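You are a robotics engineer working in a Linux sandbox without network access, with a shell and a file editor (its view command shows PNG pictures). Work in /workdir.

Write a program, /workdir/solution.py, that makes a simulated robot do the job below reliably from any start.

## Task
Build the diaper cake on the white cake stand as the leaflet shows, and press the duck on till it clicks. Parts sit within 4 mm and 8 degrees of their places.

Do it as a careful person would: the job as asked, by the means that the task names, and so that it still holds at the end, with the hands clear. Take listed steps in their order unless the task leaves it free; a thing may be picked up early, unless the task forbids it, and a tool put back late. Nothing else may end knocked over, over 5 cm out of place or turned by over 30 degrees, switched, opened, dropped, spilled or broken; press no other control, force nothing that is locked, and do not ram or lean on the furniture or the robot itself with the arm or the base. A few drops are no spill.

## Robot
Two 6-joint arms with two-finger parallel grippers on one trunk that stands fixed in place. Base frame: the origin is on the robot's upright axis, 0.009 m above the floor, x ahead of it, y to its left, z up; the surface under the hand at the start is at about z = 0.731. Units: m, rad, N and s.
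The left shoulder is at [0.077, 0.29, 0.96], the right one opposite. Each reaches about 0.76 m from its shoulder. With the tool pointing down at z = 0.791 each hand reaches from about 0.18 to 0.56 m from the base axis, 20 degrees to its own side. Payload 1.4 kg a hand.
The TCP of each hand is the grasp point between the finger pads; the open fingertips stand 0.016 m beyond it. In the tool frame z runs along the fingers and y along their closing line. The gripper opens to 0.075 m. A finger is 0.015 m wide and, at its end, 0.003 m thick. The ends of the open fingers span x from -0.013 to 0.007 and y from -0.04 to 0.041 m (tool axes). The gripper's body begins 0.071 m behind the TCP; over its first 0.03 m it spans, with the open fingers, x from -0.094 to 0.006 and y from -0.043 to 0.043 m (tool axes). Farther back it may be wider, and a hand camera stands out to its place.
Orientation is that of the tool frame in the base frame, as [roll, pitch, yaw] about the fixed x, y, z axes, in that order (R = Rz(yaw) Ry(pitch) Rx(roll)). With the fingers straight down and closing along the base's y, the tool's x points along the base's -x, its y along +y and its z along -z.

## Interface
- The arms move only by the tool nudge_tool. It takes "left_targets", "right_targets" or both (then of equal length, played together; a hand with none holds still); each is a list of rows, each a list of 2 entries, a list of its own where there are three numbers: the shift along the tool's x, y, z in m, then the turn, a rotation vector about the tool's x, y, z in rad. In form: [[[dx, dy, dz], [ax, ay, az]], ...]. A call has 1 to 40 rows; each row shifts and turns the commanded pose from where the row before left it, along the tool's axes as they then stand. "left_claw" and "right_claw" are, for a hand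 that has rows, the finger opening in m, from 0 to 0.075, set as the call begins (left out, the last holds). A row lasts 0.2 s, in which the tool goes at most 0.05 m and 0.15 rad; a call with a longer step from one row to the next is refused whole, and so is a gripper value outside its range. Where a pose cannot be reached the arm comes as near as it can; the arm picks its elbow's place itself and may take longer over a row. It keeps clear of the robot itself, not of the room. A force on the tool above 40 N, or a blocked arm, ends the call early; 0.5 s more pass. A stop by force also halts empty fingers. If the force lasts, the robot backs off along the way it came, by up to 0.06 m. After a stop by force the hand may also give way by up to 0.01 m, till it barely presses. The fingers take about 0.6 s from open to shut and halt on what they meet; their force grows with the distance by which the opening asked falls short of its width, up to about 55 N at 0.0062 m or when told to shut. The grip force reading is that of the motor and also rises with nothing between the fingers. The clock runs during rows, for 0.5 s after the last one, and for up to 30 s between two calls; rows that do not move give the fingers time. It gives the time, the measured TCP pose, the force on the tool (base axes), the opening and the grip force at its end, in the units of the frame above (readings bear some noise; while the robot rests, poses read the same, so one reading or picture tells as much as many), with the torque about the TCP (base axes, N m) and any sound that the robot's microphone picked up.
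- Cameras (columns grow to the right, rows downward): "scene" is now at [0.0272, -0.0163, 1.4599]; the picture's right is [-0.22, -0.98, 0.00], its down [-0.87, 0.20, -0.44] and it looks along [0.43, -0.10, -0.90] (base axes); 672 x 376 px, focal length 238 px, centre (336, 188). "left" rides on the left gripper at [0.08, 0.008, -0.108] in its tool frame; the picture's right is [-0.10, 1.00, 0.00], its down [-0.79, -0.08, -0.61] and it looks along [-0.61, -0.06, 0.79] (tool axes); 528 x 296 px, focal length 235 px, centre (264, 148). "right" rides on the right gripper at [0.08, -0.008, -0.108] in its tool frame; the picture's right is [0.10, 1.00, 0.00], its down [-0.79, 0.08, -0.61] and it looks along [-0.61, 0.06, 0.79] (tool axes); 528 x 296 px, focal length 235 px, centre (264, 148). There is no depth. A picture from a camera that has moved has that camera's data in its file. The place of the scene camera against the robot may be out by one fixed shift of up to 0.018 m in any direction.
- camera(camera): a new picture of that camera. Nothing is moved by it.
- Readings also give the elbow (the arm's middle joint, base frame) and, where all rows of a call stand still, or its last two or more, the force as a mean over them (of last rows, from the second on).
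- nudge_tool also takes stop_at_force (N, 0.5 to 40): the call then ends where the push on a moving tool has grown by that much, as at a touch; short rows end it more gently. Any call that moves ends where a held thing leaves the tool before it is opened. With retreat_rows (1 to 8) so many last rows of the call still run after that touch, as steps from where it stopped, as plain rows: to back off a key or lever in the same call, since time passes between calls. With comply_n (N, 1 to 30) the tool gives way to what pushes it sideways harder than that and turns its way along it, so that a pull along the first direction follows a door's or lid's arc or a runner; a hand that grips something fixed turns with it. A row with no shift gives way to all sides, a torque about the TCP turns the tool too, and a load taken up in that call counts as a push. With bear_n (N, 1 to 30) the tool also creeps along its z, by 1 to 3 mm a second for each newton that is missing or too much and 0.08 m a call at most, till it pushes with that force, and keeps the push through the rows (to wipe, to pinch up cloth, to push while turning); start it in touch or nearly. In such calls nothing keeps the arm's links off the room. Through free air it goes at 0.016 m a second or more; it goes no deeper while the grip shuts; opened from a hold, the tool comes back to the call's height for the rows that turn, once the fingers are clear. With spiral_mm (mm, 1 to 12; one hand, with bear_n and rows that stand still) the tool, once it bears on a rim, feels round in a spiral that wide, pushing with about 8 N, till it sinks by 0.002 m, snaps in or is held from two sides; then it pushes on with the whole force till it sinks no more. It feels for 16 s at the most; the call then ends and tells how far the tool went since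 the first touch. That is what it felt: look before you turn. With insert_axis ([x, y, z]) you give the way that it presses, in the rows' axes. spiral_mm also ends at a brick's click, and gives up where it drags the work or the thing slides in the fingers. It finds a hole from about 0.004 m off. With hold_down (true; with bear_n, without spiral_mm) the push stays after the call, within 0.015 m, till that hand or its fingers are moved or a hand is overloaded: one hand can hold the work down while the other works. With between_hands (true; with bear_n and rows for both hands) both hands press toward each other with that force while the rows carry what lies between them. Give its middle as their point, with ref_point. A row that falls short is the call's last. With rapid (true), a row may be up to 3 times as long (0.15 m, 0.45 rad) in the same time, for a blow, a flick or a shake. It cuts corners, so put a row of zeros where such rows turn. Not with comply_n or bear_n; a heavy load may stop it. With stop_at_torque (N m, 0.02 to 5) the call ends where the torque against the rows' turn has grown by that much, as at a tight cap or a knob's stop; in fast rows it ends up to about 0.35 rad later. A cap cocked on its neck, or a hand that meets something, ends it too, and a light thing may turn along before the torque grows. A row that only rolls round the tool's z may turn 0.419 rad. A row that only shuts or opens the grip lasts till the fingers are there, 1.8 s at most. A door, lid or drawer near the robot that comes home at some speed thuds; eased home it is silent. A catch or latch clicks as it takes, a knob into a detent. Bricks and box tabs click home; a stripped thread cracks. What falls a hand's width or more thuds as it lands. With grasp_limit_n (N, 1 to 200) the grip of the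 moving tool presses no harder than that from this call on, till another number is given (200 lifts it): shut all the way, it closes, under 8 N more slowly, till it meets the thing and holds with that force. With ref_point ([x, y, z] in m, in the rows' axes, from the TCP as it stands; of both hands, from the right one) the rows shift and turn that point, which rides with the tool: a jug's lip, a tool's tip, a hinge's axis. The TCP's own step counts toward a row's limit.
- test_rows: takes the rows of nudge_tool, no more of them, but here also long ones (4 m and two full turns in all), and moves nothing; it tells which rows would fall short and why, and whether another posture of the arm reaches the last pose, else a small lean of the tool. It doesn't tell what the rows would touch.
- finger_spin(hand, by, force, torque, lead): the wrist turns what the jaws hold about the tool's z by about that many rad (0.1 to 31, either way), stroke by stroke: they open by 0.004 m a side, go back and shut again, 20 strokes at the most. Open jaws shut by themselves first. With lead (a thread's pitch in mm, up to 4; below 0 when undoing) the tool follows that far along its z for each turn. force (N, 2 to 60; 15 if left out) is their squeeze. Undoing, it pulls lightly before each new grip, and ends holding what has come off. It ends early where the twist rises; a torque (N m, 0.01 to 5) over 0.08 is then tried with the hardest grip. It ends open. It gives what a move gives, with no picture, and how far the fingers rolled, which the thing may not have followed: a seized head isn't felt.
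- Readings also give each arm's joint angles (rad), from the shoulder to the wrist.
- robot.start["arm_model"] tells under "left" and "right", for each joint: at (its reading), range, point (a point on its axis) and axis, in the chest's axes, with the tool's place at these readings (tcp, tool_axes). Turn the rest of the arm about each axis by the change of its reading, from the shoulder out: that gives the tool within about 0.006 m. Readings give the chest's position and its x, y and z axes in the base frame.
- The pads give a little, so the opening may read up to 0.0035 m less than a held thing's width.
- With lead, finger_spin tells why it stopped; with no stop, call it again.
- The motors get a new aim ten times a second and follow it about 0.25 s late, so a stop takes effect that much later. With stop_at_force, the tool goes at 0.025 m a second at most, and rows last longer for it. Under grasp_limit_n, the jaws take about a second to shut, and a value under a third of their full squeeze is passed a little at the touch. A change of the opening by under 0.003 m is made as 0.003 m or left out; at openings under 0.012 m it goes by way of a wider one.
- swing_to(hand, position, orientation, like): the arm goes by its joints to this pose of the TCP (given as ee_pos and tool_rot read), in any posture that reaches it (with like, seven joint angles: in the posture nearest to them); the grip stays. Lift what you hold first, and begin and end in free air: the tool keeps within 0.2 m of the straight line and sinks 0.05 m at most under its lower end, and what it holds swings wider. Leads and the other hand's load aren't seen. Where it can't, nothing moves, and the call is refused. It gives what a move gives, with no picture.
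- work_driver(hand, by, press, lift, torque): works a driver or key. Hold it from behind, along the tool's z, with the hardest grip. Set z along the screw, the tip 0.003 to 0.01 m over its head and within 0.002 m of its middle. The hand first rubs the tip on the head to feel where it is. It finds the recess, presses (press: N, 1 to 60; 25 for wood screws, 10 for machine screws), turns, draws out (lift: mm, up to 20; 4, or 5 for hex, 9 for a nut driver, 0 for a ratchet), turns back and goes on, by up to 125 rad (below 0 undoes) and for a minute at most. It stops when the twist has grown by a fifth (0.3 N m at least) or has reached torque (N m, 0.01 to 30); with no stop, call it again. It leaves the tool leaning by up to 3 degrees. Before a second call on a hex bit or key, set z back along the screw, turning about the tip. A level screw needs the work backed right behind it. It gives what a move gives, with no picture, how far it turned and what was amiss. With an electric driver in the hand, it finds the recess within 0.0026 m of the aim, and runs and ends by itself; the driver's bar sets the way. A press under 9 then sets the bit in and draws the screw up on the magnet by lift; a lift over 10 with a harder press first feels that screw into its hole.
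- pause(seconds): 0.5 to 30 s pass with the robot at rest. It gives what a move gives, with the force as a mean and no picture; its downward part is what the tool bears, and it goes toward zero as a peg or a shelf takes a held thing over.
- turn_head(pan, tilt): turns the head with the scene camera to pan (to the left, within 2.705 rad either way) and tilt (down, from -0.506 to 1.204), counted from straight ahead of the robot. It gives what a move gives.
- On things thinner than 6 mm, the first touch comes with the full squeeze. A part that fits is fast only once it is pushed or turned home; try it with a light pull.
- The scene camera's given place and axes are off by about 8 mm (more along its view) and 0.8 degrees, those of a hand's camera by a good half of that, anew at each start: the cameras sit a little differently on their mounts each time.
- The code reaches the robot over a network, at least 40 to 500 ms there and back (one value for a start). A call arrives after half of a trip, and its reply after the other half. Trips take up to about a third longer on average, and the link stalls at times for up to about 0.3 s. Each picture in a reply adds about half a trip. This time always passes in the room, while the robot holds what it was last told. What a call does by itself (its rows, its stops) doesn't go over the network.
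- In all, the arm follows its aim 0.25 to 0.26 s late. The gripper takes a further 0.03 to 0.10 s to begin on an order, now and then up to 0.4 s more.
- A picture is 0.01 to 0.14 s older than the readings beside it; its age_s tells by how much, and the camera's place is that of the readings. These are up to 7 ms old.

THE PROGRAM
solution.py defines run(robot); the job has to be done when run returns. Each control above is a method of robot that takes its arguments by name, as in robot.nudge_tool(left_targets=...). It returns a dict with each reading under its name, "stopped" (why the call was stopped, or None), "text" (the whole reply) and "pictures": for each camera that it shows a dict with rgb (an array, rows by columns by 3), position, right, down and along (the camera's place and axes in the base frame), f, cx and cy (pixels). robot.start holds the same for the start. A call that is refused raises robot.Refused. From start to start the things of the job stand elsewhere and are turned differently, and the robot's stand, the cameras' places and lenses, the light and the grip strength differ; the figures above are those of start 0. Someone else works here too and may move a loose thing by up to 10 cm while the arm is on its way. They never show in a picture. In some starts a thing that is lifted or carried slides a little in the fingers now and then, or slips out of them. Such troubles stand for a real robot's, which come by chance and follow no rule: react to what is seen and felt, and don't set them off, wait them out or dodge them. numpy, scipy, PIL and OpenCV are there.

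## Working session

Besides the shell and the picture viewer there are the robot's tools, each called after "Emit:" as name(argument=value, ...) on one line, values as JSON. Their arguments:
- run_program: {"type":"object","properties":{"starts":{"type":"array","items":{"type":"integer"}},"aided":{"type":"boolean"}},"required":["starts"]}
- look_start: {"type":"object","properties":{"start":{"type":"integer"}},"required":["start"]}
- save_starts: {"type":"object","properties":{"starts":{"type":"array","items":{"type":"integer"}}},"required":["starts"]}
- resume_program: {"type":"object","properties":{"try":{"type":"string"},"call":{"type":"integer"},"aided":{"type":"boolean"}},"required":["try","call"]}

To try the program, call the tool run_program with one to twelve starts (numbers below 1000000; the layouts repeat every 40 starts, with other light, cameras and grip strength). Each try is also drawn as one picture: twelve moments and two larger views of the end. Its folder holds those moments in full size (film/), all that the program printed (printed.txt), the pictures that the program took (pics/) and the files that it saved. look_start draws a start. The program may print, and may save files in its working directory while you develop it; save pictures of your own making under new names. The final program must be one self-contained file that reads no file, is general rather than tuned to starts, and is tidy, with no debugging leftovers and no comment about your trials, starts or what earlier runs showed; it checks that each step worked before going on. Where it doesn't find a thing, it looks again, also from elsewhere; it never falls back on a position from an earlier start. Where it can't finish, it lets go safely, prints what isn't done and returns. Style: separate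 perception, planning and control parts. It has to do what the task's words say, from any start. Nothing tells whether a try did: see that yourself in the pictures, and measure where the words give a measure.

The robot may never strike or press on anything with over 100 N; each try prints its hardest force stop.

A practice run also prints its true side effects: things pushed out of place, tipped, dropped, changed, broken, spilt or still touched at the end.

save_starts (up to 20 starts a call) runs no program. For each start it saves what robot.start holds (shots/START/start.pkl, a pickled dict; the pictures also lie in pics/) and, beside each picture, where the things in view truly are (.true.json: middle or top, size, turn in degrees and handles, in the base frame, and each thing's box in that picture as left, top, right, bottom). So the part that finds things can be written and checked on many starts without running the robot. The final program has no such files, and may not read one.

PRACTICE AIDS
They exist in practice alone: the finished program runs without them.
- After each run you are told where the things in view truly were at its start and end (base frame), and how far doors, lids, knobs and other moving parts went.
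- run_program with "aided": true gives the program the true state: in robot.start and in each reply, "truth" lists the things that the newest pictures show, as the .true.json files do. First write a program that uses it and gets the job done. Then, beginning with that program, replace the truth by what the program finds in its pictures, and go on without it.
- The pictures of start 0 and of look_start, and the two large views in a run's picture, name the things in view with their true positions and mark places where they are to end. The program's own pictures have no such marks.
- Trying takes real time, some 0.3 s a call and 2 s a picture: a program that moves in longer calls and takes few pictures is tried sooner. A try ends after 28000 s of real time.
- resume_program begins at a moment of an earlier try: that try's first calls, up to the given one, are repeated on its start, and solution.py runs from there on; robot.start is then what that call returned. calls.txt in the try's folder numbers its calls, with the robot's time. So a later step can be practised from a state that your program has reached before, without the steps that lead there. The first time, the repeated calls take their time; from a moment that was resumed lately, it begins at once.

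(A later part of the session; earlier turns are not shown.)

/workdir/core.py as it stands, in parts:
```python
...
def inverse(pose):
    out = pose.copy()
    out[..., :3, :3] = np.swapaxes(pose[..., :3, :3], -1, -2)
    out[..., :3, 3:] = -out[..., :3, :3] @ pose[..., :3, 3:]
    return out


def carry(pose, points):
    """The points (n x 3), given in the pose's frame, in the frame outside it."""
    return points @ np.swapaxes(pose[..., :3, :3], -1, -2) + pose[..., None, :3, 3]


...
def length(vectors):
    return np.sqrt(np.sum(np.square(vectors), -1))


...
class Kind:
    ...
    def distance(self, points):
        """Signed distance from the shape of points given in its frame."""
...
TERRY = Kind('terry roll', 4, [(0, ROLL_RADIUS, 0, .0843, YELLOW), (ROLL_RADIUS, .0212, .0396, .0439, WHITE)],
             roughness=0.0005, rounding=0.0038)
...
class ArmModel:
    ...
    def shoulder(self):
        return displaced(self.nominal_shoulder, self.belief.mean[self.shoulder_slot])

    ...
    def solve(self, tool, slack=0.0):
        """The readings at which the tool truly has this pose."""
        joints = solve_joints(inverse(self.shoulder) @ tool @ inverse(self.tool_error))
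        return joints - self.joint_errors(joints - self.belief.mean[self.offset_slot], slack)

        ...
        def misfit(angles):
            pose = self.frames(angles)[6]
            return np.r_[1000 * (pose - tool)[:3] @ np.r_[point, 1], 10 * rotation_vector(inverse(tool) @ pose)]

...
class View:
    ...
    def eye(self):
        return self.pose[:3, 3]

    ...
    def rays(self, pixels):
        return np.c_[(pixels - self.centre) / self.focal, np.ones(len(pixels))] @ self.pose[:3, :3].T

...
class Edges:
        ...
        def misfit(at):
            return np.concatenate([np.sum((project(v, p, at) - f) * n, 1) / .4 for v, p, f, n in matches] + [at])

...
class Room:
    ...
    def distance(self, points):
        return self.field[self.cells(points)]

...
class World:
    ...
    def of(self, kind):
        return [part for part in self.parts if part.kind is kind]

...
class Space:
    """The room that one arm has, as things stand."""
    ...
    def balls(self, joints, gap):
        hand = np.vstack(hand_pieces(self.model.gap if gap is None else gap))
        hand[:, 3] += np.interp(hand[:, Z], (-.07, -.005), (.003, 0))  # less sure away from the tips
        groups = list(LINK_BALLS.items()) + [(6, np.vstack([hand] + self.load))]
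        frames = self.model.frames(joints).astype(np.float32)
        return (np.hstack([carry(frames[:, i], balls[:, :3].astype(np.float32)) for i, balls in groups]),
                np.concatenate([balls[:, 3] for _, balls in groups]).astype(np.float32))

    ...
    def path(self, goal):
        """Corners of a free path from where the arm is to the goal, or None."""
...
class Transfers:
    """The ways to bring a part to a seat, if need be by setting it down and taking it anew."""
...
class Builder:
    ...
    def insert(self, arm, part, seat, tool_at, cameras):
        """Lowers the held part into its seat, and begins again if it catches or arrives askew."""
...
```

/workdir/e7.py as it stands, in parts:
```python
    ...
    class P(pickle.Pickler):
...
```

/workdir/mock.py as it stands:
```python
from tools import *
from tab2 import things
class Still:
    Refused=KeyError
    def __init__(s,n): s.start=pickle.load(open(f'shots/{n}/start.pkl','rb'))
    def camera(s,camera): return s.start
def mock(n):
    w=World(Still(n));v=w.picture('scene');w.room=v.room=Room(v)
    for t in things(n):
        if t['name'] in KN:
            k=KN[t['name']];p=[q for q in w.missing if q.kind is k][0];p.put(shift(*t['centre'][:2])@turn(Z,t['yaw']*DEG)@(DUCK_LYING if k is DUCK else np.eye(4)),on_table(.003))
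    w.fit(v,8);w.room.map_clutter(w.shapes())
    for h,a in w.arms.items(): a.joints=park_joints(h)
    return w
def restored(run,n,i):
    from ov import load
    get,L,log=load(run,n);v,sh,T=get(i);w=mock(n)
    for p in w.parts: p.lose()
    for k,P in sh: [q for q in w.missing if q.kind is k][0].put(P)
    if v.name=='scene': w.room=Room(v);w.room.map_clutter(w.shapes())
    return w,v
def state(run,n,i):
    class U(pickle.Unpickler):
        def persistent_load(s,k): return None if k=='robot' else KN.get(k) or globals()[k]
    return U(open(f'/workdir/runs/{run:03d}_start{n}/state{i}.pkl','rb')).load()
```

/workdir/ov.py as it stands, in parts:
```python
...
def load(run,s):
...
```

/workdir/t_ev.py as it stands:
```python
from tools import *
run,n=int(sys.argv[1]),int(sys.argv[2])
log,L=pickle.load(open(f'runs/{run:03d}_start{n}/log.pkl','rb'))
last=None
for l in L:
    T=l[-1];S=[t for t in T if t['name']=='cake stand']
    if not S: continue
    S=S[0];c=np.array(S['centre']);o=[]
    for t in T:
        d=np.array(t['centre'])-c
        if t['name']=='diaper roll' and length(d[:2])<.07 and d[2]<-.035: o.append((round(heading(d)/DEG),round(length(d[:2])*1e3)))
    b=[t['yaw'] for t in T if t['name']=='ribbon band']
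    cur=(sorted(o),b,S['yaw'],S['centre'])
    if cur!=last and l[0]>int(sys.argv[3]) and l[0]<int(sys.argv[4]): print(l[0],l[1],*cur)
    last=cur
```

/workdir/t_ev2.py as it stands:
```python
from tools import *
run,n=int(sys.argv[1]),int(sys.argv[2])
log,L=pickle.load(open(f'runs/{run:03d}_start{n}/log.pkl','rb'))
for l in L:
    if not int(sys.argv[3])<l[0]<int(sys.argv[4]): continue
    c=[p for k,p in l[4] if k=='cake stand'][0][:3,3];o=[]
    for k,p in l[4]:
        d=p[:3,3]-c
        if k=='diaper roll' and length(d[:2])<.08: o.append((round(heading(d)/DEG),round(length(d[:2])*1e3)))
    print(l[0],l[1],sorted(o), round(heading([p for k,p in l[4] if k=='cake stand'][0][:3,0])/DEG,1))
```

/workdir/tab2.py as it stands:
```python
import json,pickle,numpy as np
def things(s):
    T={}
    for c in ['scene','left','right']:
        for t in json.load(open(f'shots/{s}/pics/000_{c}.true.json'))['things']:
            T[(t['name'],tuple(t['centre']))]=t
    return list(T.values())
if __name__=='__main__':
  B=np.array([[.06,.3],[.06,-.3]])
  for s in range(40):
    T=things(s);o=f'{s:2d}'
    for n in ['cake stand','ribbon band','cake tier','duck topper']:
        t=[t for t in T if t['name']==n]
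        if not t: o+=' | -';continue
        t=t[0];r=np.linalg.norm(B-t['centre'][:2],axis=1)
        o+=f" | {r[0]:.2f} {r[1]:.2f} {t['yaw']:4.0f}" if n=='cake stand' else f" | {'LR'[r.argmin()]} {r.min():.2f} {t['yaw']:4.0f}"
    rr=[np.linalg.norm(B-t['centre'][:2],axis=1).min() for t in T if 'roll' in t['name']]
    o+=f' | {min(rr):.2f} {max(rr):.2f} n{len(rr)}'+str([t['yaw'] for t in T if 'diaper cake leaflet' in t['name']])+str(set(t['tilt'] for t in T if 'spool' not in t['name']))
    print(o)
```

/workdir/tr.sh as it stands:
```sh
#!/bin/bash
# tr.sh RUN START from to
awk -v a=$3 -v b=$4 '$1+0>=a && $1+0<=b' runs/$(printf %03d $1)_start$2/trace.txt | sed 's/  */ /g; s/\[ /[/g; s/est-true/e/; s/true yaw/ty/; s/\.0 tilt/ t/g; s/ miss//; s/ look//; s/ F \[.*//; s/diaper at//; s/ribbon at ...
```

View /workdir/v/a.png

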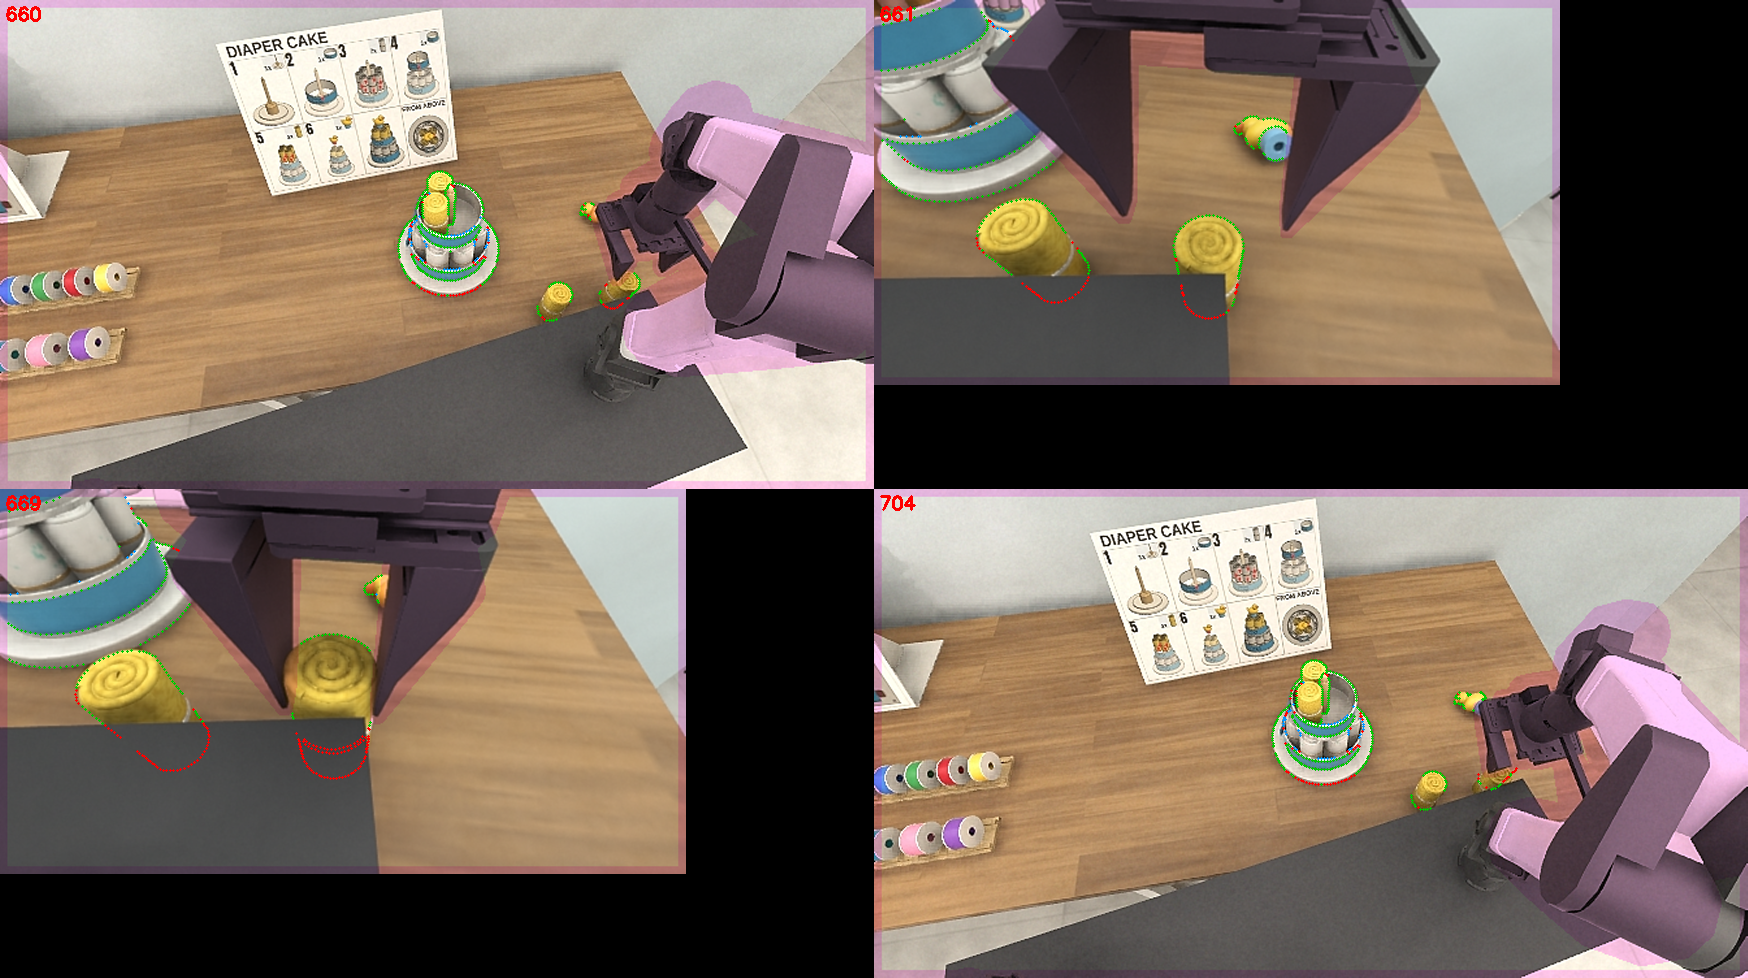

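```bash
cd /workdir && sed -n 175,440p src/p1_see.py
```

```text
    def doubt(self):
        """How it can have moved unnoticed: between the pads, or on its support."""
        if self.holder:
            return np.array([.006, .0005, .006, .02, .15, .02]) if self.kind is not DUCK else all_ways(.004, .15)
        if self.seat:
            return on_table(.0007 if self.kind in PEGGED else .004, .15 * (self.kind is DUCK))
        return on_table(.012, .15 * (self.pose[Z, Z] < .9 or self.kind is DUCK))

    def effect(self):
        if self.holder is None:
            return self.belief.effect(self.slot, self.middle)
        tool = self.holder.tool
        return self.holder.effect() + self.belief.effect(self.slot, tool[:3, 3], tool[:3, :3])


def soft_step(value):
    return 0.5 + 0.5 * np.tanh(value / 2)


def sample(image, pixels):
    pixels = pixels.astype(np.float32)
    return cv2.remap(image, pixels[..., 0], pixels[..., 1], cv2.INTER_LINEAR, borderMode=cv2.BORDER_REPLICATE)


def classify(rgb, balance):
    """How much each pixel looks like wood, white, blue, yellow and orange. A picture that shows much
    of the table, the warmest large surface, renews its camera's colour balance."""
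    red, green, blue = cv2.split(cv2.GaussianBlur(rgb, (0, 0), .7))
    warmth, tint = (red - blue) / (red + blue + 10), (green - red) / (green + red + 10)
    hue = (warmth - tint) * (abs(warmth + 2 * tint - .04) < .11) * (red > 70)
    table = (hue > .06) & (abs(hue - (.32 - balance @ [1, -1] if balance.any() else np.percentile(hue, 94))) < .11)
    if table.mean() > .1:
        balance[:] = .225 - np.median(warmth[table]), -.095 - np.median(tint[table])
    warmth, tint = warmth + balance[0], tint + balance[1]
    warm = soft_step((warmth - tint - .18) / .025)
    cold = soft_step((tint - warmth - .2) / .03) * soft_step((blue - 55) / 6)
    yellow = warm * soft_step((warmth + 2 * tint - .17) / .015)
    orange = (warm - yellow) * soft_step((-.2 - tint) / .012)
    white = (1 - warm) * (1 - cold) * soft_step((green - 70) / 8)
    return np.dstack([warm - yellow - orange, white, cold, yellow, orange]).astype(np.float32)


class View:
    """A picture, its camera and how much each pixel looks like each of the parts' colours."""

    def __init__(self, picture, name, balance, room=None):
        self.name, self.rgb, self.room = name, picture['rgb'].astype(np.float32), room
        self.size = np.array(self.rgb.shape[1::-1])
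        self.focal, self.centre = picture['f'], np.array([picture['cx'] - .5, picture['cy'] - .5])
        axes = Rotation.from_matrix(np.transpose([picture['right'], picture['down'], picture['along']]))
        self.pose = self.told_pose = shift(z=-TABLE_HEIGHT) @ make_pose(picture['position'], axes)
        self.colours = classify(self.rgb, balance)
        self.hidden = np.zeros(self.rgb.shape[:2], np.uint8)
        self.support = {}  # by part: how many edges were expected, and the share that was there

    @property
    def eye(self):
        return self.pose[:3, 3]

    def depth(self, points):
        return (points - self.eye) @ self.pose[:3, Z]

    def project(self, points):
        local = (points - self.eye) @ self.pose[:3, :3]
        return self.focal * local[..., :2] / np.maximum(local[..., 2:], 1e-3) + self.centre

    def rays(self, pixels):
        return np.c_[(pixels - self.centre) / self.focal, np.ones(len(pixels))] @ self.pose[:3, :3].T

    def index(self, pixels):
        whole = np.clip(np.rint(pixels), 0, self.size - 1).astype(int)
        return whole[..., 1], whole[..., 0]

    def shows(self, pixels):
        return self.hidden[self.index(pixels)] == 0

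    def hide(self, pieces):
        """Marks the border, and what the convex groups of balls cover, as not to be used."""
        self.hidden[:] = 1
        self.hidden[4:-4, 4:-4] = 0
        for balls in pieces:
            balls = balls[self.depth(balls[:, :3]) > balls[:, 3] + .01]
            if len(balls):
                sight = balls[:, :3] - self.eye
                across = np.cross(sight[:, None], circle(1, 0, round_angles(12)) @ self.pose[:3, :3].T)
                rims = balls[:, None, :3] + across * (balls[:, 3:] / length(across))[..., None]
                pixels = np.clip(self.project(rims.reshape(-1, 3)), -9000, 9000).astype(np.int32)
                cv2.fillConvexPoly(self.hidden, cv2.convexHull(pixels), 1)
        self.hidden = cv2.dilate(self.hidden, np.ones((5, 5), np.uint8))


def cast_rays(eye, rays, shapes):
    """Depth and colour of the first of the shapes (kind, pose) that each ray meets."""
    depth, colours = np.full(len(rays), 9.0), np.full(len(rays), WOOD)
    unit = rays / length(rays)[:, None]

    def meet(chosen, entry, met, colour):
        met = met & (entry > 0) & (entry < depth[chosen])
        depth[chosen[met]], colours[chosen[met]] = entry[met], colour

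    for kind, pose in shapes:
        middle = pose[:3, 3] + pose[:3, Z] * kind.height / 2 - eye
        chosen = np.flatnonzero(middle @ middle - (unit @ middle) ** 2 < (kind.size + .002) ** 2)
        start, way = (eye - pose[:3, 3]) @ pose[:3, :3], rays[chosen] @ pose[:3, :3] + 1e-12
        flat = way[:, X] ** 2 + way[:, Y] ** 2
        closest = -(way[:, :2] @ start[:2]) / flat
        miss = start[:2] @ start[:2] - closest ** 2 * flat
        for inner, outer, bottom, top, colour in kind.tubes:
            bore, half = np.sqrt(np.maximum(np.square([[inner], [outer]]) - miss, 0) / flat)
            ends = (np.array([[bottom], [top]]) - start[Z]) / way[:, Z]
            entry = np.maximum(closest - half, ends.min(0))
            entry = np.where(abs(entry - closest) < bore, closest + bore, entry)
            meet(chosen, entry, entry < np.minimum(closest + half, ends.max(0)), colour)
        for frame, half, colour in kind.eggs:
            origin, along = (start - frame[:3, 3]) @ frame[:3, :3] / half, way @ frame[:3, :3] / half
            a, b = np.sum(along ** 2, 1), along @ origin
            root = b * b - a * (origin @ origin - 1)
            meet(chosen, (-b - np.sqrt(abs(root))) / a, root > 0, colour)
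    return depth, colours


def outline(kind, eye, spacing):
    """Points and tangents, in the part's frame, of its rims and of its contours from the eye."""
    points, tangents = [], []
    for inner, outer, bottom, top, _ in kind.tubes:
        if np.hypot(outer - inner, top - bottom) < 1.6 * spacing:
            continue
        for radius, z in grid([inner, outer] if inner else [outer], [bottom, top]):
            angles = round_angles(int(2 * np.pi * radius / spacing) + 6)
            points.append(circle(radius, z, angles))
            tangents.append(circle(1, 0, angles + np.pi / 2))
        if length(eye[:2]) > outer:
            heights = np.linspace(bottom, top, int((top - bottom) / spacing) + 3)[1:-1]
            for sign in (1, -1):
                points.append(circle(outer, heights, heading(eye) + sign * np.arccos(outer / length(eye[:2]))))
                tangents.append(np.tile([0, 0, 1.], (len(heights), 1)))
    for frame, half, _ in kind.eggs:
        toward = (eye - frame[:3, 3]) @ frame[:3, :3] / half
        far = max(length(toward), 1.01)
        plane = np.linalg.svd(toward[None])[2][[1, 2, 0]]
        angles = round_angles(int(2 * np.pi * half.max() / spacing) + 6)
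        points.append(carry(frame, (circle(np.sqrt(1 - far ** -2), 0, angles) @ plane + toward / far ** 2) * half))
        tangents.append((circle(1, 0, angles + np.pi / 2) @ plane * half / half.max()) @ frame[:3, :3].T)
    return np.vstack(points), np.vstack(tangents)


class Edges:
    """The edges that a view should show of the shapes, and where it does show them."""

    def __init__(self, view, shapes):
        points, tangents, owner = [], [], []
        for i, (kind, pose) in enumerate(shapes):
            eye = (view.eye - pose[:3, 3]) @ pose[:3, :3]
            spacing = np.clip(3 * length(eye - [0, 0, kind.height / 2]) / view.focal, .002, .006)
            local, along = outline(kind, eye, spacing)
            points.append(carry(pose, local))
            tangents.append(along @ pose[:3, :3].T)
            owner.append(np.full(len(local), i))
        points, tangents, owner = np.vstack(points), np.vstack(tangents), np.concatenate(owner)
        pixels, depth = view.project(points), view.depth(points)
        along = view.project(points + 1e-4 * tangents) - pixels
        normals = along[:, ::-1] * [1, -1] / (length(along)[:, None] + 1e-12)
        keep = np.flatnonzero((depth > .03) & view.shows(pixels))
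        beside = pixels[keep, None] + np.array([[-1.8], [-.08], [.08], [1.8]]) * normals[keep, None]
        rays = view.rays(beside.reshape(-1, 2))
        met, colours = cast_rays(view.eye, rays, shapes)
        colours[(colours == WOOD) & ~view.room.shows_table(view.eye, rays)] = WHITE
        met, colours = met.reshape(-1, 4), colours.reshape(-1, 4)
        clean = (colours[:, 0] == colours[:, 1]) & (colours[:, 2] == colours[:, 3]) & (colours != VAGUE).all(1)
        met, colours = met[:, 1:3], colours[:, 1:3]
        clean &= (abs(met.min(1) - depth[keep]) < .005) & ((colours[:, 0] != colours[:, 1]) | (np.ptp(met, axis=1) > .015))
        keep, colours = keep[clean], np.where(colours == TAN, WOOD, colours)[clean]
        self.view, self.owner, self.points, self.depth = view, owner[keep], points[keep], depth[keep]
        self.pixels, self.normals, self.colours = pixels[keep], normals[keep], colours
        self.front = met[clean].argmin(1)
        self.bold = colours[:, 0] != colours[:, 1]
        # Seen aslant, a rounded rim lies inside the sharp one.
        facing = self.gradient()[:, :3] / length(self.gradient()[:, :3])[:, None]
        slant = np.arcsin(abs(np.sum(facing * np.array([pose[:3, Z] for _, pose in shapes])[self.owner], 1)).clip(0, 1))
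        inset = np.array([kind.rounding for kind, _ in shapes])[self.owner] * (np.sin(slant) + np.cos(slant) - 1)
        self.points += facing * (inset * (2 * self.front - 1) * (np.ptp(met[clean], axis=1) > .015))[:, None]
        self.pixels = view.project(self.points)

    def across(self, image, offsets):
        return sample(image, self.pixels[:, None] + offsets[..., None] * self.normals[:, None])

    def find(self, reach):
        """How far along its normal each edge is seen, in pixels, and whether it is seen at all."""
        rows, widest = np.arange(len(self.pixels)), np.ceil(np.max(reach))
        offsets = np.arange(-widest - 2.5, widest + 2.6, .5)

        def sides(profile, lags):
            return [sum(profile[:, 5 + sign * k:len(offsets) - 5 + sign * k] for k in lags) / len(lags)
                    for sign in (-1, 1)]

        before, after = sides(self.across(self.view.colours, offsets), (2, 3, 4, 5))
        first, second = self.colours.T
        change = ((before - after)[rows, :, first] + (after - before)[rows, :, second]) / 2
        own = np.where(self.front[:, None] == 0, before[rows, :, first], after[rows, :, second])
        step = length(np.subtract(*sides(self.across(self.view.rgb, offsets), (1, 2, 3))))
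        score = change + .5 * own * step / (step + 30) * np.where(self.bold, .4, 1)[:, None]
        relative = offsets[5:-5] / np.reshape(reach, (-1, 1))
        best = np.where(abs(relative) <= 1, score * (1 - .3 * relative ** 2), -1).argmax(1)
        found, fine = offsets[5:-5][best], np.arange(-3, 3.1, .25)
        between = (fine[1:] + fine[:-1]) / 2
        for _ in range(2):
            profile = self.across(self.view.rgb, found[:, None] + fine)
            contrast = profile[:, -9:-4].mean(1) - profile[:, 4:9].mean(1)
            slope = np.maximum(np.einsum('nkc,nc->nk', np.diff(profile, axis=1), contrast), 0)
            weight = slope ** 2 * np.exp(-(between / 2) ** 4)
            found = found + weight @ between / (weight.sum(1) + 1e-9)
        return found, score[rows, best] > np.where(self.bold, .25, .19)

    def filled(self):
        """Whether the part's own colour is seen just inside each edge."""
        rows = np.arange(len(self.pixels))
        inside = self.across(self.view.colours, 3 * (2.0 * self.front[:, None] - 1))[:, 0]
        return inside[rows, self.colours[rows, self.front]] > .5

    def gradient(self):
        """Pixels that each edge moves along its normal per unit of world motion of its part."""
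        view = self.view
        slant = np.sum(self.normals * (self.pixels - view.centre), 1) / view.focal
        pull = (view.focal / self.depth)[:, None] * np.c_[self.normals, -slant] @ view.pose[:3, :3].T
        return np.c_[pull, np.cross(self.points, pull)]


def fit_outlines(belief, view, camera, parts, limit):
    """Corrects the belief by one view. camera() gives the camera's pose and its effect matrix.
    Returns, for each part, how many of its edges were expected and the share that was there."""
    prior, spread = belief.mean.copy(), belief.cov
    roughness = np.array([part.kind.roughness for part in parts])
    for narrowing in (1, .7, .45, .25, .12, .05, 0):
        view.pose, camera_effect = camera()
        edges = Edges(view, [(part.kind, part.pose) for part in parts])
        if len(edges.owner) < 5:
            belief.mean = prior
            return {part: (0, 0.0) for part in parts}
        gradient, slopes = edges.gradient(), np.zeros((len(edges.owner), len(prior)))
        for i in np.unique(edges.owner):
            slopes[edges.owner == i] = gradient[edges.owner == i] @ (parts[i].effect() - camera_effect)
        noise = np.hypot(.3, roughness[edges.owner] * view.focal / edges.depth)
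        doubt = narrowing * np.minimum(3 * np.sqrt(abs(np.sum(slopes @ spread * slopes, 1))), limit)
        offsets, seen = edges.find(np.maximum(doubt, 1.5 + 1.5 * noise))
        crowd = 1 + np.bincount(edges.owner, seen)[edges.owner] / 25
        trust = seen * np.where(edges.bold, 1, .5 / (1 + (doubt / 4) ** 2)) / (crowd * (noise ** 2 + (doubt / 8) ** 2))
        before, left = belief.mean, offsets
        for softness in (2, 1.4, 1, 1):
            weight = trust / (1 + (left / (softness * np.maximum(2 * noise, .4 * doubt))) ** 2) ** 2
            weighted = slopes.T * weight
            cov = np.linalg.solve(np.eye(len(prior)) + spread @ (weighted @ slopes), spread)
            belief.mean = prior + cov @ (weighted @ (offsets + slopes @ (before - prior)))
            left = offsets - slopes @ (belief.mean - before)
        if doubt.max() < 2.5:
            break
    belief.cov, view.pose = (cov + cov.T) / 2, camera()[0]
    there = seen & (abs(left) < .6 + 2 * noise)
    blended = ~there & edges.filled() & (edges.colours.max(1) == WHITE)  # the backdrop may be pale, too
    worth = edges.bold * np.where(blended, .3, 1)
    expected, matched = (np.bincount(edges.owner, counts, len(parts)) for counts in (worth, worth * there))
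    return {part: (int(n), hits / max(n, 1)) for part, n, hits in zip(parts, expected, matched)}


def borne_out(support, parts):
    """How many edges of these parts were expected, and the share of them that was there."""
    edges, shares = np.reshape([support.get(part, (0, 0)) for part in parts], (-1, 2)).T
```

```bash
cd /workdir && cat > /tmp/t.py <<'E'
import sys; sys.path.insert(0,'/workdir')
from ov import *
get,L,log=load(22,29);A=0;b=0
for i,px in ((660,(500,223)),(661,(270,211.5)),(669,(281,175.4))):
    v,sh,T=get(i);r=v.rays(np.array([px]))[0];r/=length(r);P=np.eye(3)-np.outer(r,r);A=A+P;b=b+P@v.eye;print(v.eye)
np.set_printoptions(precision=4);print(np.linalg.solve(A,b))
from mock import state
w=state(22,29,677).world;print([m.shoulder[:3,3] for m in w.arms.values()], carry(inverse(w.arms['right'].shoulder),np.linalg.solve(A,b)[None]))
E
python /tmp/t.py; grep -E "BOW|FAILED|RELEASED|PICK|!!" runs/022_start26/trace.txt | grep diaper | sed 's/est-true/e/; s/true yaw.*//; s/ q \[.*//; s/yaw [-0-9]* tilt 0.0//; s/diaper\( roll\| at\)//' | paste - - | cut -c1-170
```

```text
[ 0.01 -0.03  0.72]
[ 0.1  -0.43  0.25]
[ 0.1  -0.42  0.21]
[ 0.1513 -0.4164  0.1774]
[array([0.0635, 0.2998, 0.2099]), array([ 0.0618, -0.3007,  0.2106])] [[ 0.0891 -0.1157 -0.034 ]]
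87 PICK right  [262. 356.  42.] pitch 67	126 RELEASED misfit 0.13  [ 41.3 -26.7  63.2]  e [ 0.3 -1.7  0.2] 
126 PICK right  [260.  72.  42.] pitch 45	164 RELEASED misfit 0.12  [  4.7 -49.   63.2]  e [-0.3 -0.   0.2] 
164 PICK right  [293. 228.  42.] pitch 45	202 RELEASED misfit 0.17  [-35.1 -35.4  63.2]  e [-0.1  0.6  0.2] 
202 PICK left  [484. 483.  42.] pitch 67	255 RELEASED misfit 0.43  [47.9 17.1 63.1]  e [0.9 0.1 0.1] 
255 PICK left  [433. 386.  42.] pitch 45	296 RELEASED misfit 0.24  [16.5 47.2 63.1]  e [0.5 0.2 0.1] 
296 PICK left  [362. 382.  42.] pitch 45	330 RELEASED misfit 0.44  [-48.7   8.3  63.1]  e [-0.7  0.3  0.1] 
330 PICK left  [279. 440.  42.] pitch 57	368 RELEASED misfit 0.28  [-27.   41.7  63.1]  e [1.  0.7 0.1] 
371 PICK right  [541. -18.  63.] pitch 67	408 RELEASED misfit 0.29  [ 40.5 -27.4  63.2]  e [-0.5 -1.4  0.2] 
411 PICK right  [541. -16.  63.] pitch 67	432 RELEASED misfit 0.34  [-181.5  249.8   42.2]  e [0.5 1.8 0.2] 
432 PICK right  [451.  16.  63.] pitch 67	453 RELEASED misfit 0.56  [-182.5  147.1   42.2]  e [0.5 3.1 0.2] 
453 PICK left  [464. -24.  63.] pitch 57	476 RELEASED misfit 0.40  [-12.3 388.7  42.2]  e [ 2.7 -0.3  0.2] 
476 PICK right  [502. -41.  63.] pitch 45	516 RELEASED misfit 0.09  [  4.4 -49.6  63.2]  e [-0.6  0.4  0.2] 
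516 PICK left  [473.  53.  63.] pitch 45	570 RELEASED misfit 0.29  [-26.8  42.7  63.1]  e [0.2 0.7 0.1] 
570 PICK right  [319. 158.  42.] pitch 57	634 RELEASED misfit 0.79  [ 40.7 -30.9  63.2]  e [-0.3  0.1  0.2] 
634 PICK right  [501. -37.  63.] pitch 57	670 RELEASED misfit 0.24  [  3.2 -49.1  63.2]  e [-0.8 -0.1  0.2] 
670 PICK right  [320. 261.  42.] pitch 57	707 RELEASED misfit 0.36  [-50.6   7.   63.1]  e [-0.6  0.   0.1] 
707 PICK left  [489. 401.  42.] pitch 57	743 RELEASED misfit 0.02  [-36.2 -34.2  63.2]  e [-1.2 -0.2  0.2] 
```

```bash
cd /workdir && cat > /tmp/t.py <<'E'
import sys; sys.path.insert(0,'/workdir')
from ov import *
np.set_printoptions(precision=3)
get,L,log=load(22,29)
for i,px in ((660,(499,222.5)),(661,(270,211.5)),(669,(281,175.4))):
    v,sh,T=get(i);r=v.rays(np.array([px]))[0];print(v.eye,v.focal,[v.eye+r*(z-v.eye[2])/r[2] for z in (.08,.1,.12,.14)])
v=get(660)[0]
for px in ((72/1.3,475/1.3),(746/1.3,446/1.3)):
    r=v.rays(np.array([px]))[0];print([v.eye+r*(z-v.eye[2])/r[2] for z in (.08,.1,.12,.14)])
E
python /tmp/t.py
```

```text
[ 0.012 -0.034  0.724] 311.4 [array([ 0.166, -0.455,  0.08 ]), array([ 0.161, -0.442,  0.1  ]), array([ 0.156, -0.429,  0.12 ]), array([ 0.152, -0.416,  0.14 ])]
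[ 0.102 -0.428  0.246] 234.6 [array([ 0.325, -0.425,  0.08 ]), array([ 0.298, -0.425,  0.1  ]), array([ 0.271, -0.426,  0.12 ]), array([ 0.245, -0.426,  0.14 ])]
[ 0.1   -0.425  0.213] 234.6 [array([ 0.23 , -0.414,  0.08 ]), array([ 0.21 , -0.416,  0.1  ]), array([ 0.191, -0.417,  0.12 ]), array([ 0.171, -0.419,  0.14 ])]
[array([0.156, 0.457, 0.08 ]), array([0.152, 0.441, 0.1  ]), array([0.147, 0.426, 0.12 ]), array([0.143, 0.411, 0.14 ])]
[array([-0.086, -0.458,  0.08 ]), array([-0.083, -0.444,  0.1  ]), array([-0.08 , -0.431,  0.12 ]), array([-0.077, -0.418,  0.14 ])]
```

```bash
cd /workdir && sed -i 's/(270,211.5)/(257,83.5)/; s/(281,175.4)/(246,119.6)/' /tmp/t.py && python /tmp/t.py | head -3; python t_ev.py 22 26 365 415 | cut -c1-150 | head -12;  python t_ev2.py 22 26 365 415 | cut -c1-150
```

```text
[ 0.012 -0.034  0.724] 311.4 [array([ 0.166, -0.455,  0.08 ]), array([ 0.161, -0.442,  0.1  ]), array([ 0.156, -0.429,  0.12 ]), array([ 0.152, -0.416,  0.14 ])]
[ 0.102 -0.428  0.246] 234.6 [array([ 0.172, -0.436,  0.08 ]), array([ 0.164, -0.435,  0.1  ]), array([ 0.155, -0.434,  0.12 ]), array([ 0.147, -0.433,  0.14 ])]
[ 0.1   -0.425  0.213] 234.6 [array([ 0.179, -0.438,  0.08 ]), array([ 0.167, -0.436,  0.1  ]), array([ 0.155, -0.434,  0.12 ]), array([ 0.143, -0.432,  0.14 ])]
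367 left [(-134, 50), (-84, 49), (-34, 50), (20, 50), (71, 50), (124, 50), (174, 49)] [134.0] -171.0 [0.509, 0.011, 0.839]
385 right [(-136, 50), (-88, 51), (20, 50), (71, 50), (124, 50), (174, 49)] [134.0] -171.0 [0.509, 0.011, 0.839]
402 right [(-136, 50), (-88, 51), (-32, 49), (20, 50), (71, 50), (124, 50), (174, 49)] [134.0] -171.0 [0.509, 0.011, 0.839]
411 right [(-135, 51), (-88, 52), (-33, 49), (19, 50), (71, 50), (125, 49), (175, 49)] [134.0] -171.0 [0.508, 0.012, 0.839]
367 left [(-134, 50), (-84, 50), (-35, 50), (19, 50), (71, 50), (121, 49), (174, 50)] 3.5
368 right [(-134, 50), (-84, 50), (-35, 49), (20, 50), (71, 50), (123, 50), (174, 50)] 3.5
371 left [(-135, 50), (-83, 50), (-36, 49), (20, 50), (70, 50), (124, 49), (174, 50)] 3.5
374 scene [(-135, 50), (-83, 50), (-36, 49), (19, 51), (70, 50), (124, 49), (174, 50)] 3.5
375 right [(-135, 50), (-83, 50), (-36, 49), (19, 50), (70, 50), (124, 49), (174, 50)] 3.5
385 right [(-135, 50), (-84, 50), (-39, 49), (19, 50), (70, 50), (124, 49), (174, 50)] 3.5
388 scene [(-135, 50), (-84, 50), (-36, 72), (19, 51), (70, 50), (124, 49), (174, 50)] 3.3
389 right [(-135, 50), (-84, 50), (-35, 72), (19, 51), (70, 50), (124, 49), (174, 50)] 3.3
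390 left [(-135, 50), (-84, 50), (-35, 73), (19, 51), (70, 50), (124, 49), (174, 50)] 3.2
393 right [(-135, 50), (-85, 50), (-36, 49), (19, 51), (70, 50), (124, 49), (174, 50)] 3.2
394 left [(-136, 50), (-85, 50), (-36, 49), (19, 51), (70, 50), (124, 49), (174, 50)] 3.2
402 right [(-136, 50), (-86, 50), (-33, 49), (19, 51), (70, 50), (124, 49), (174, 49)] 2.9
403 left [(-136, 50), (-86, 50), (-33, 49), (19, 51), (70, 50), (124, 49), (174, 49)] 3.0
407 right [(-136, 50), (-86, 50), (-33, 49), (19, 50), (70, 50), (124, 50), (174, 50)] 3.0
408 left [(-136, 50), (-87, 51), (-34, 49), (19, 51), (70, 50), (125, 50), (175, 50)] 3.0
411 right [(-136, 51), (-88, 52), (-34, 49), (19, 50), (71, 49), (124, 50), (174, 50)] 2.9
413 scene [(-136, 51), (-88, 52), (-34, 49), (19, 50), (71, 49), (124, 49), (174, 50)] 2.9
414 right [(-136, 51), (-88, 52), (-33, 49), (19, 50), (71, 49), (124, 50), (174, 50)] 2.9
```

```bash
cd /workdir && for s in 17 33; do grep -E "BOW|FAILED|RELEASED|PICK|!!" runs/022_start$s/trace.txt | grep -E "terry" | sed 's/est-true/e/; s/true yaw.*//; s/ t=.*//; s/yaw [-0-9]* tilt 0.0//'  | cut -c1-170; done; ./tr.sh 22 17 0 1000 | grep -B14 "did not get round" | cut -c1-130
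```

```text
469 PICK left terry roll [ 380. -128.   42.] pitch 30 q [-1.   0.8  1.4  0.3 -0.   0. ]
504 RELEASED misfit 0.30 terry  at [ 29.7 -12.2 152.2]  e [ 0.7 -0.2 -0.8] 
504 PICK left terry roll [262.  17.  42.] pitch 30 q [-1.   0.2  2.3  0.   0.1  0.3]
537 RELEASED misfit 0.36 terry  at [ 12.7  29.7 152.2]  e [-0.3 -0.3 -0.8] 
537 PICK left terry roll [ 336. -246.   42.] pitch 45 q [-1.2  0.9  1.3  0.1 -0.1 -0. ]
582 RELEASED misfit 0.56 terry  at [-27.   12.7 152.1]  e [-0.  -0.3 -0.9] 
582 PICK right terry roll [218. 126.  42.] pitch 45 q [ 1.   0.7  1.7  0.5 -0.8 -1.2]
618 RELEASED misfit 0.32 terry  at [-10.8 -27.8 152.1]  e [ 1.2 -0.8 -0.9] 
621 PICK left terry roll [375. 135. 152.] pitch 45 q [-0.6 -0.2  2.4  0.1 -0.1 -0.1]
631 FAILED the fingers did not get round the terry roll
417 PICK right terry roll [ 453. -222.   42.] pitch 30 q [ 0.2  0.4  2.1  0.2 -0.   0. ]
466 RELEASED misfit 0.13 terry  at [ 31.4  -0.9 152.1]  e [ 0.4  1.1 -0.9] 
466 PICK right terry roll [ 585. -374.   42.] pitch 30 q [-0.2  0.9  1.3  0.5 -0.  -0. ]
501 RELEASED misfit 0.29 terry  at [ -1.9 -30.2 152.1]  e [ 1.1 -0.2 -0.9] 
501 PICK left terry roll [ 297. -271.   42.] pitch 45 q [-1.2  1.   1.3  0.1 -0.  -0. ]
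544 RELEASED misfit 0.38 terry  at [  0.1  29.7 152.2]  e [ 0.1  0.7 -0.8] 
544 PICK right terry roll [ 256. -346.   42.] pitch 45 q [0.2 0.1 2.6 0.6 0.8 1.7]
616 RELEASED misfit 0.84 terry  at [-28.7   4.  152.2]  e [-0.7 -0.  -0.8] 
619 PICK right terry roll [407. -32. 152.] pitch 45 q [0.8 0.3 1.8 0.5 0.5 0.7]
628 FAILED the fingers did not get round the terry roll
616 glide [0.1 0.6 -0.8] z 231
617 right all 270 0.95 part 50 1.00  [-10.8 -28. 152.1] yaw -32 tilt 0.0 e [1.2 -1. -0.9] ty 13 t 0
618 left all 162 0.94 part 17 1.00  [-10.8 -27.8 152.1] yaw -32 tilt 0.0 e [1.2 -0.8 -0.9] ty 13 t 0
618 RELEASED misfit 0.32  [-10.8 -27.8 152.1] yaw -32 tilt 0.0 e [1.2 -0.8 -0.9] ty 13 t 0
621 right all 338 0.95 part 10 1.00  [-11.5 -28.9 152.1] yaw -32 tilt 0.0 e [0.5 -1.9 -0.9] ty 13 t 0
621 PICK left terry roll [375. 135. 152.] pitch 45 q [-0.6 -0.2 2.4 0.1 -0.1 -0.1] t=1459 cpu=121
624 scene all 387 0.95 part 1 1.00  [-27.1 13.7 152.1] yaw 18 tilt 0.0 e [-0.1 0.7 -0.9] ty -118 t 0
625 left all 299 0.93 part 48 1.00  [-26.9 12.9 152.1] yaw 18 tilt 0.0 e [0.1 -0.1 -0.9] ty -118 t 0
626 glide [0.8 1.3 1.8] z 212
627 settle [0.5 0.5 0. ]
628 glide [-0.5 1.3 -0.2] z 202
629 glide [3.3 -2.4 7.8] z 192
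630 glide [4.3 -3. 7.8] z 192
631 glide [4.4 -2.3 7.2] z 192
631 FAILED the fingers did not get round the terry roll
```

```bash
cd /workdir && ./tr.sh 22 33 560 634 | cut -c1-130 | grep -v "scene"; cat > /tmp/t.py <<'E'
import sys; sys.path.insert(0,'/workdir')
from mock import *
for n,i in ((17,631),(33,628)):
    b=state(22,n,i);w=b.world
    for p in w.of(TERRY): print(round(p.seat.misfit(p),2),p.placings,[Transfers(w,p,brush=x).take.min().round(1) for x in (0,.001,.002)],end='; ')
    print()
E
python /tmp/t.py
```

```text
560 right all 249 0.99 part 119 0.99  [-51.4 2.1 217.6] yaw 18 tilt 2.1 e [0.6 0.1 -0.4] ty -111 t 3
561 left all 197 0.95 part 42 1.00  [-51.4 2.2 217.6] yaw 18 tilt 2.2 e [0.6 0.2 -0.4] ty -111 t 3
562 settle [1.8 0.9 -0.1]
563 glide [-1.8 -2.4 -1.4] z 237
564 right all 302 0.98 part 111 1.00  [-34. -1.7 205.5] yaw 18 tilt 1.9 e [0. 0.3 -0.5] ty -111 t 3
565 left all 176 0.94 part 29 1.00  [-33.9 -1.7 205.5] yaw 18 tilt 2.1 e [0.1 0.3 -0.5] ty -111 t 3
567 settle [-0.3 -0.4 -0.8]
568 glide [-0.3 -0.5 0.9] z 220
569 glide [0.5 -0.7 -0.3] z 202
570 glide [2.2 0.2 5.6] z 192
571 glide [1.8 0.4 5.6] z 192
572 glide [2.2 0.5 5.3] z 192
573 glide [2.1 0.3 0.3] z 237
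574 right all 297 0.98 part 113 1.00  [-31.7 0.8 206.8] yaw 18 tilt 1.5 e [-0.7 -0.2 -0.2] ty -111 t 1
575 left all 160 0.93 part 30 1.00  [-31.2 0.9 206.6] yaw 18 tilt 1.5 e [-0.2 -0.1 -0.4] ty -111 t 1
578 settle [0.4 -0.3 -0.1]
579 glide [-0.1 -0.9 -0.8] z 220
580 glide [0.2 -0.5 0.4] z 202
581 glide [1.6 1.6 5.4] z 192
582 glide [1.8 1.6 5. ] z 192
583 glide [1.1 2. 4.7] z 192
584 glide [1.9 1.7 9.1] z 187
585 glide [2.4 1.7 8.4] z 187
586 glide [2.3 1.7 8.1] z 187
587 glide [-0.2 -0. -0.9] z 237
588 right all 299 0.94 part 113 0.94  [-32.9 0.8 206.1] yaw 18 tilt 1.7 e [0.1 -0.2 0.1] ty -112 t 0
589 left all 163 0.91 part 30 0.97  [-33.1 0.8 206.1] yaw 18 tilt 1.2 e [-0.1 -0.2 0.1] ty -112 t 0
590 settle [-0. 0.1 0.1]
591 glide [-0.6 -1.2 -0.5] z 220
592 glide [0.8 -0.2 -0.3] z 202
593 glide [2.5 0.5 5.4] z 192
594 glide [2.2 0.7 4.8] z 192
595 glide [2.5 0.6 9.4] z 187
596 glide [2.8 1.4 8.2] z 187
597 glide [2.8 1.5 8.1] z 187
598 right all 365 0.96 part 70 0.99  [-28.4 3. 166. ] yaw 17 tilt 3.7 e [0.6 -0. -0. ] ty -113 t 1
599 left all 131 0.92 part 13 0.62  [-29. 2.8 166.2] yaw 17 tilt 3.3 e [-0. -0.2 0.2] ty -113 t 1
600 glide [-0.3 -1.1 -0.7] z 237
601 right all 288 0.96 part 106 0.94  [-32.8 1. 205.8] yaw 17 tilt 1.0 e [0.2 -1. 0.8] ty -112 t 1
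602 left all 156 0.91 part 29 1.00  [-32.9 1.1 205.4] yaw 17 tilt 0.4 e [0.1 -0.9 0.4] ty -112 t 1
604 settle [1.1 0.4 -0.5]
605 glide [-0.6 -0.7 0.4] z 220
606 glide [-0.1 -0.7 0.2] z 202
607 glide [1.8 1.3 6.9] z 192
608 glide [2.8 0.6 6.8] z 192
609 glide [2.6 0.8 6.6] z 192
610 right all 387 0.98 part 88 0.98  [-30.2 2.8 168.2] yaw 17 tilt 2.9 e [-1.2 -1.2 0.2] ty -113 t 1
611 left all 132 0.95 part 13 1.00  [-29.6 2.8 167.9] yaw 17 tilt 2.5 e [-0.6 -1.2 -0.1] ty -113 t 1
612 grip (np.float64(0.048),) 0.048 0.1
613 glide [0.7 2.6 0.1] z 224
614 glide [1.7 -0.2 0.9] z 250
615 right all 151 0.95 part 11 1.00  [-30. 4.1 152.2] yaw 17 tilt 0.0 e [-2. 0.1 -0.8] ty -113 t 0
616 left all 170 0.95 part 36 0.97  [-28.7 4. 152.2] yaw 17 tilt 0.0 e [-0.7 -0. -0.8] ty -113 t 0
616 RELEASED misfit 0.84  [-28.7 4. 152.2] yaw 17 tilt 0.0 e [-0.7 -0. -0.8] ty -113 t 0
619 right all 341 0.95 part 10 1.00  [-30.1 3.9 152.2] yaw 17 tilt 0.0 e [-2.1 -0.1 -0.8] ty -113 t 0
619 PICK right terry roll [407. -32. 152.] pitch 45 q [0.8 0.3 1.8 0.5 0.5 0.7] t=1530 cpu=112
622 right all 306 0.96 part 63 1.00  [-28.6 4.2 152.2] yaw 17 tilt 0.0 e [-0.6 0.2 -0.8] ty -113 t 0
623 glide [-0.5 1.3 2.2] z 212
624 settle [-0.7 1.2 0.6]
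625 glide [0.3 -1.9 0.3] z 202
626 glide [1.5 1.5 7.6] z 192
627 glide [2.1 1.6 7.3] z 192
628 glide [2.5 1.7 7.2] z 192
628 FAILED the fingers did not get round the terry roll
630 BOW True  [-55.9 -441.4 17. ] yaw 64 tilt 105.9 e [6.1 -2.4 -0. ] ty 62 t 107
630 PICK right duck topper [381. -478. 17.] pitch 8 q [-0.5 0.9 1.5 0.9 -0.1 -0. ] t=1567 cpu=117
633 right all 140 0.99 part 140 0.99  [-56.5 -441.2 17. ] yaw 63 tilt 105.9 e [5.5 -2.2 -0. ] ty 62 t 107
634 glide [-1.5 -2. 2.8] z 53
0.23 1 [np.float64(inf), np.float64(inf), np.float64(4.4)]; 0.59 1 [np.float64(inf), np.float64(7.3), np.float64(4.2)]; 0.32 1 [np.float64(inf), np.float64(inf), np.float64(11.1)]; 0.21 1 [np.float64(inf), np.float64(inf), np.float64(3.5)]; 
0.43 1 [np.float64(inf), np.float64(4.3), np.float64(3.2)]; 0.47 1 [np.float64(inf), np.float64(inf), np.float64(4.4)]; 0.36 1 [np.float64(inf), np.float64(inf), np.float64(inf)]; 0.92 1 [np.float64(inf), np.float64(inf), np.float64(inf)]; 
```

```bash
cd /workdir && cat > t_stuck.py <<'E'
from mock import *
np.set_printoptions(precision=1,suppress=True)
def stuck(run,n,i,side):
    b=state(run,n,i);w=b.world;m=w.arms[side];sp=Space(w,m)
    c,r=sp.balls(m.joints[None],None);c=c[0];print(n,'gap',m.gap,m.joints)
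    out=[]
    for k,P in sp.shapes:
        d=k.distance(carry(inverse(P),c))-r;j=d.argmin();out.append((d[j]*1e3,k.name,carry(inverse(m.tool),c[j][None])[0]*1e3,r[j]*1e3,carry(inverse(P),c[j][None])[0]*1e3))
    for o in sorted(out,key=lambda o:o[0])[:4]: print('%.1f'%o[0],*o[1:])
if __name__=='__main__': stuck(*map(int,sys.argv[1:4]),sys.argv[4])
E
python t_stuck.py 22 33 628 right; python t_stuck.py 22 17 631 left; python ov.py 22 33 2 1.6 598 599
```

```text
33 gap 0.0509 [0.8 0.3 1.8 0.5 0.6 0.7]
-2.9 terry roll [ -5.9 -28.1  15.1] 1.5 [-12.9  14.2  82.9]
-2.5 terry roll [-6.  25.8 15.3] 1.5 [-13.6 -13.4  83.3]
3.6 terry roll [  5.5 -28.2  11.6] 1.6296296 [ -9.  -24.7  77.2]
20.5 cake stand [ -5.9 -28.1  15.1] 1.5 [-18.7 -23.4 192.9]
17 gap 0.0512 [-0.6 -0.2  2.3  0.1 -0.1 -0.1]
-3.2 terry roll [-5.  26.3 14.8] 1.5 [-18.7  -1.2  82.6]
-2.8 terry roll [ -4.9 -27.9  14.7] 1.5 [-18.5   0.5  83. ]
3.2 terry roll [ 6.1 26.7  7.2] 1.8888888 [16.  20.6 79.7]
22.4 cake stand [ -4.9 -27.9  14.7] 1.5 [-25.8 -18.8 193. ]
```

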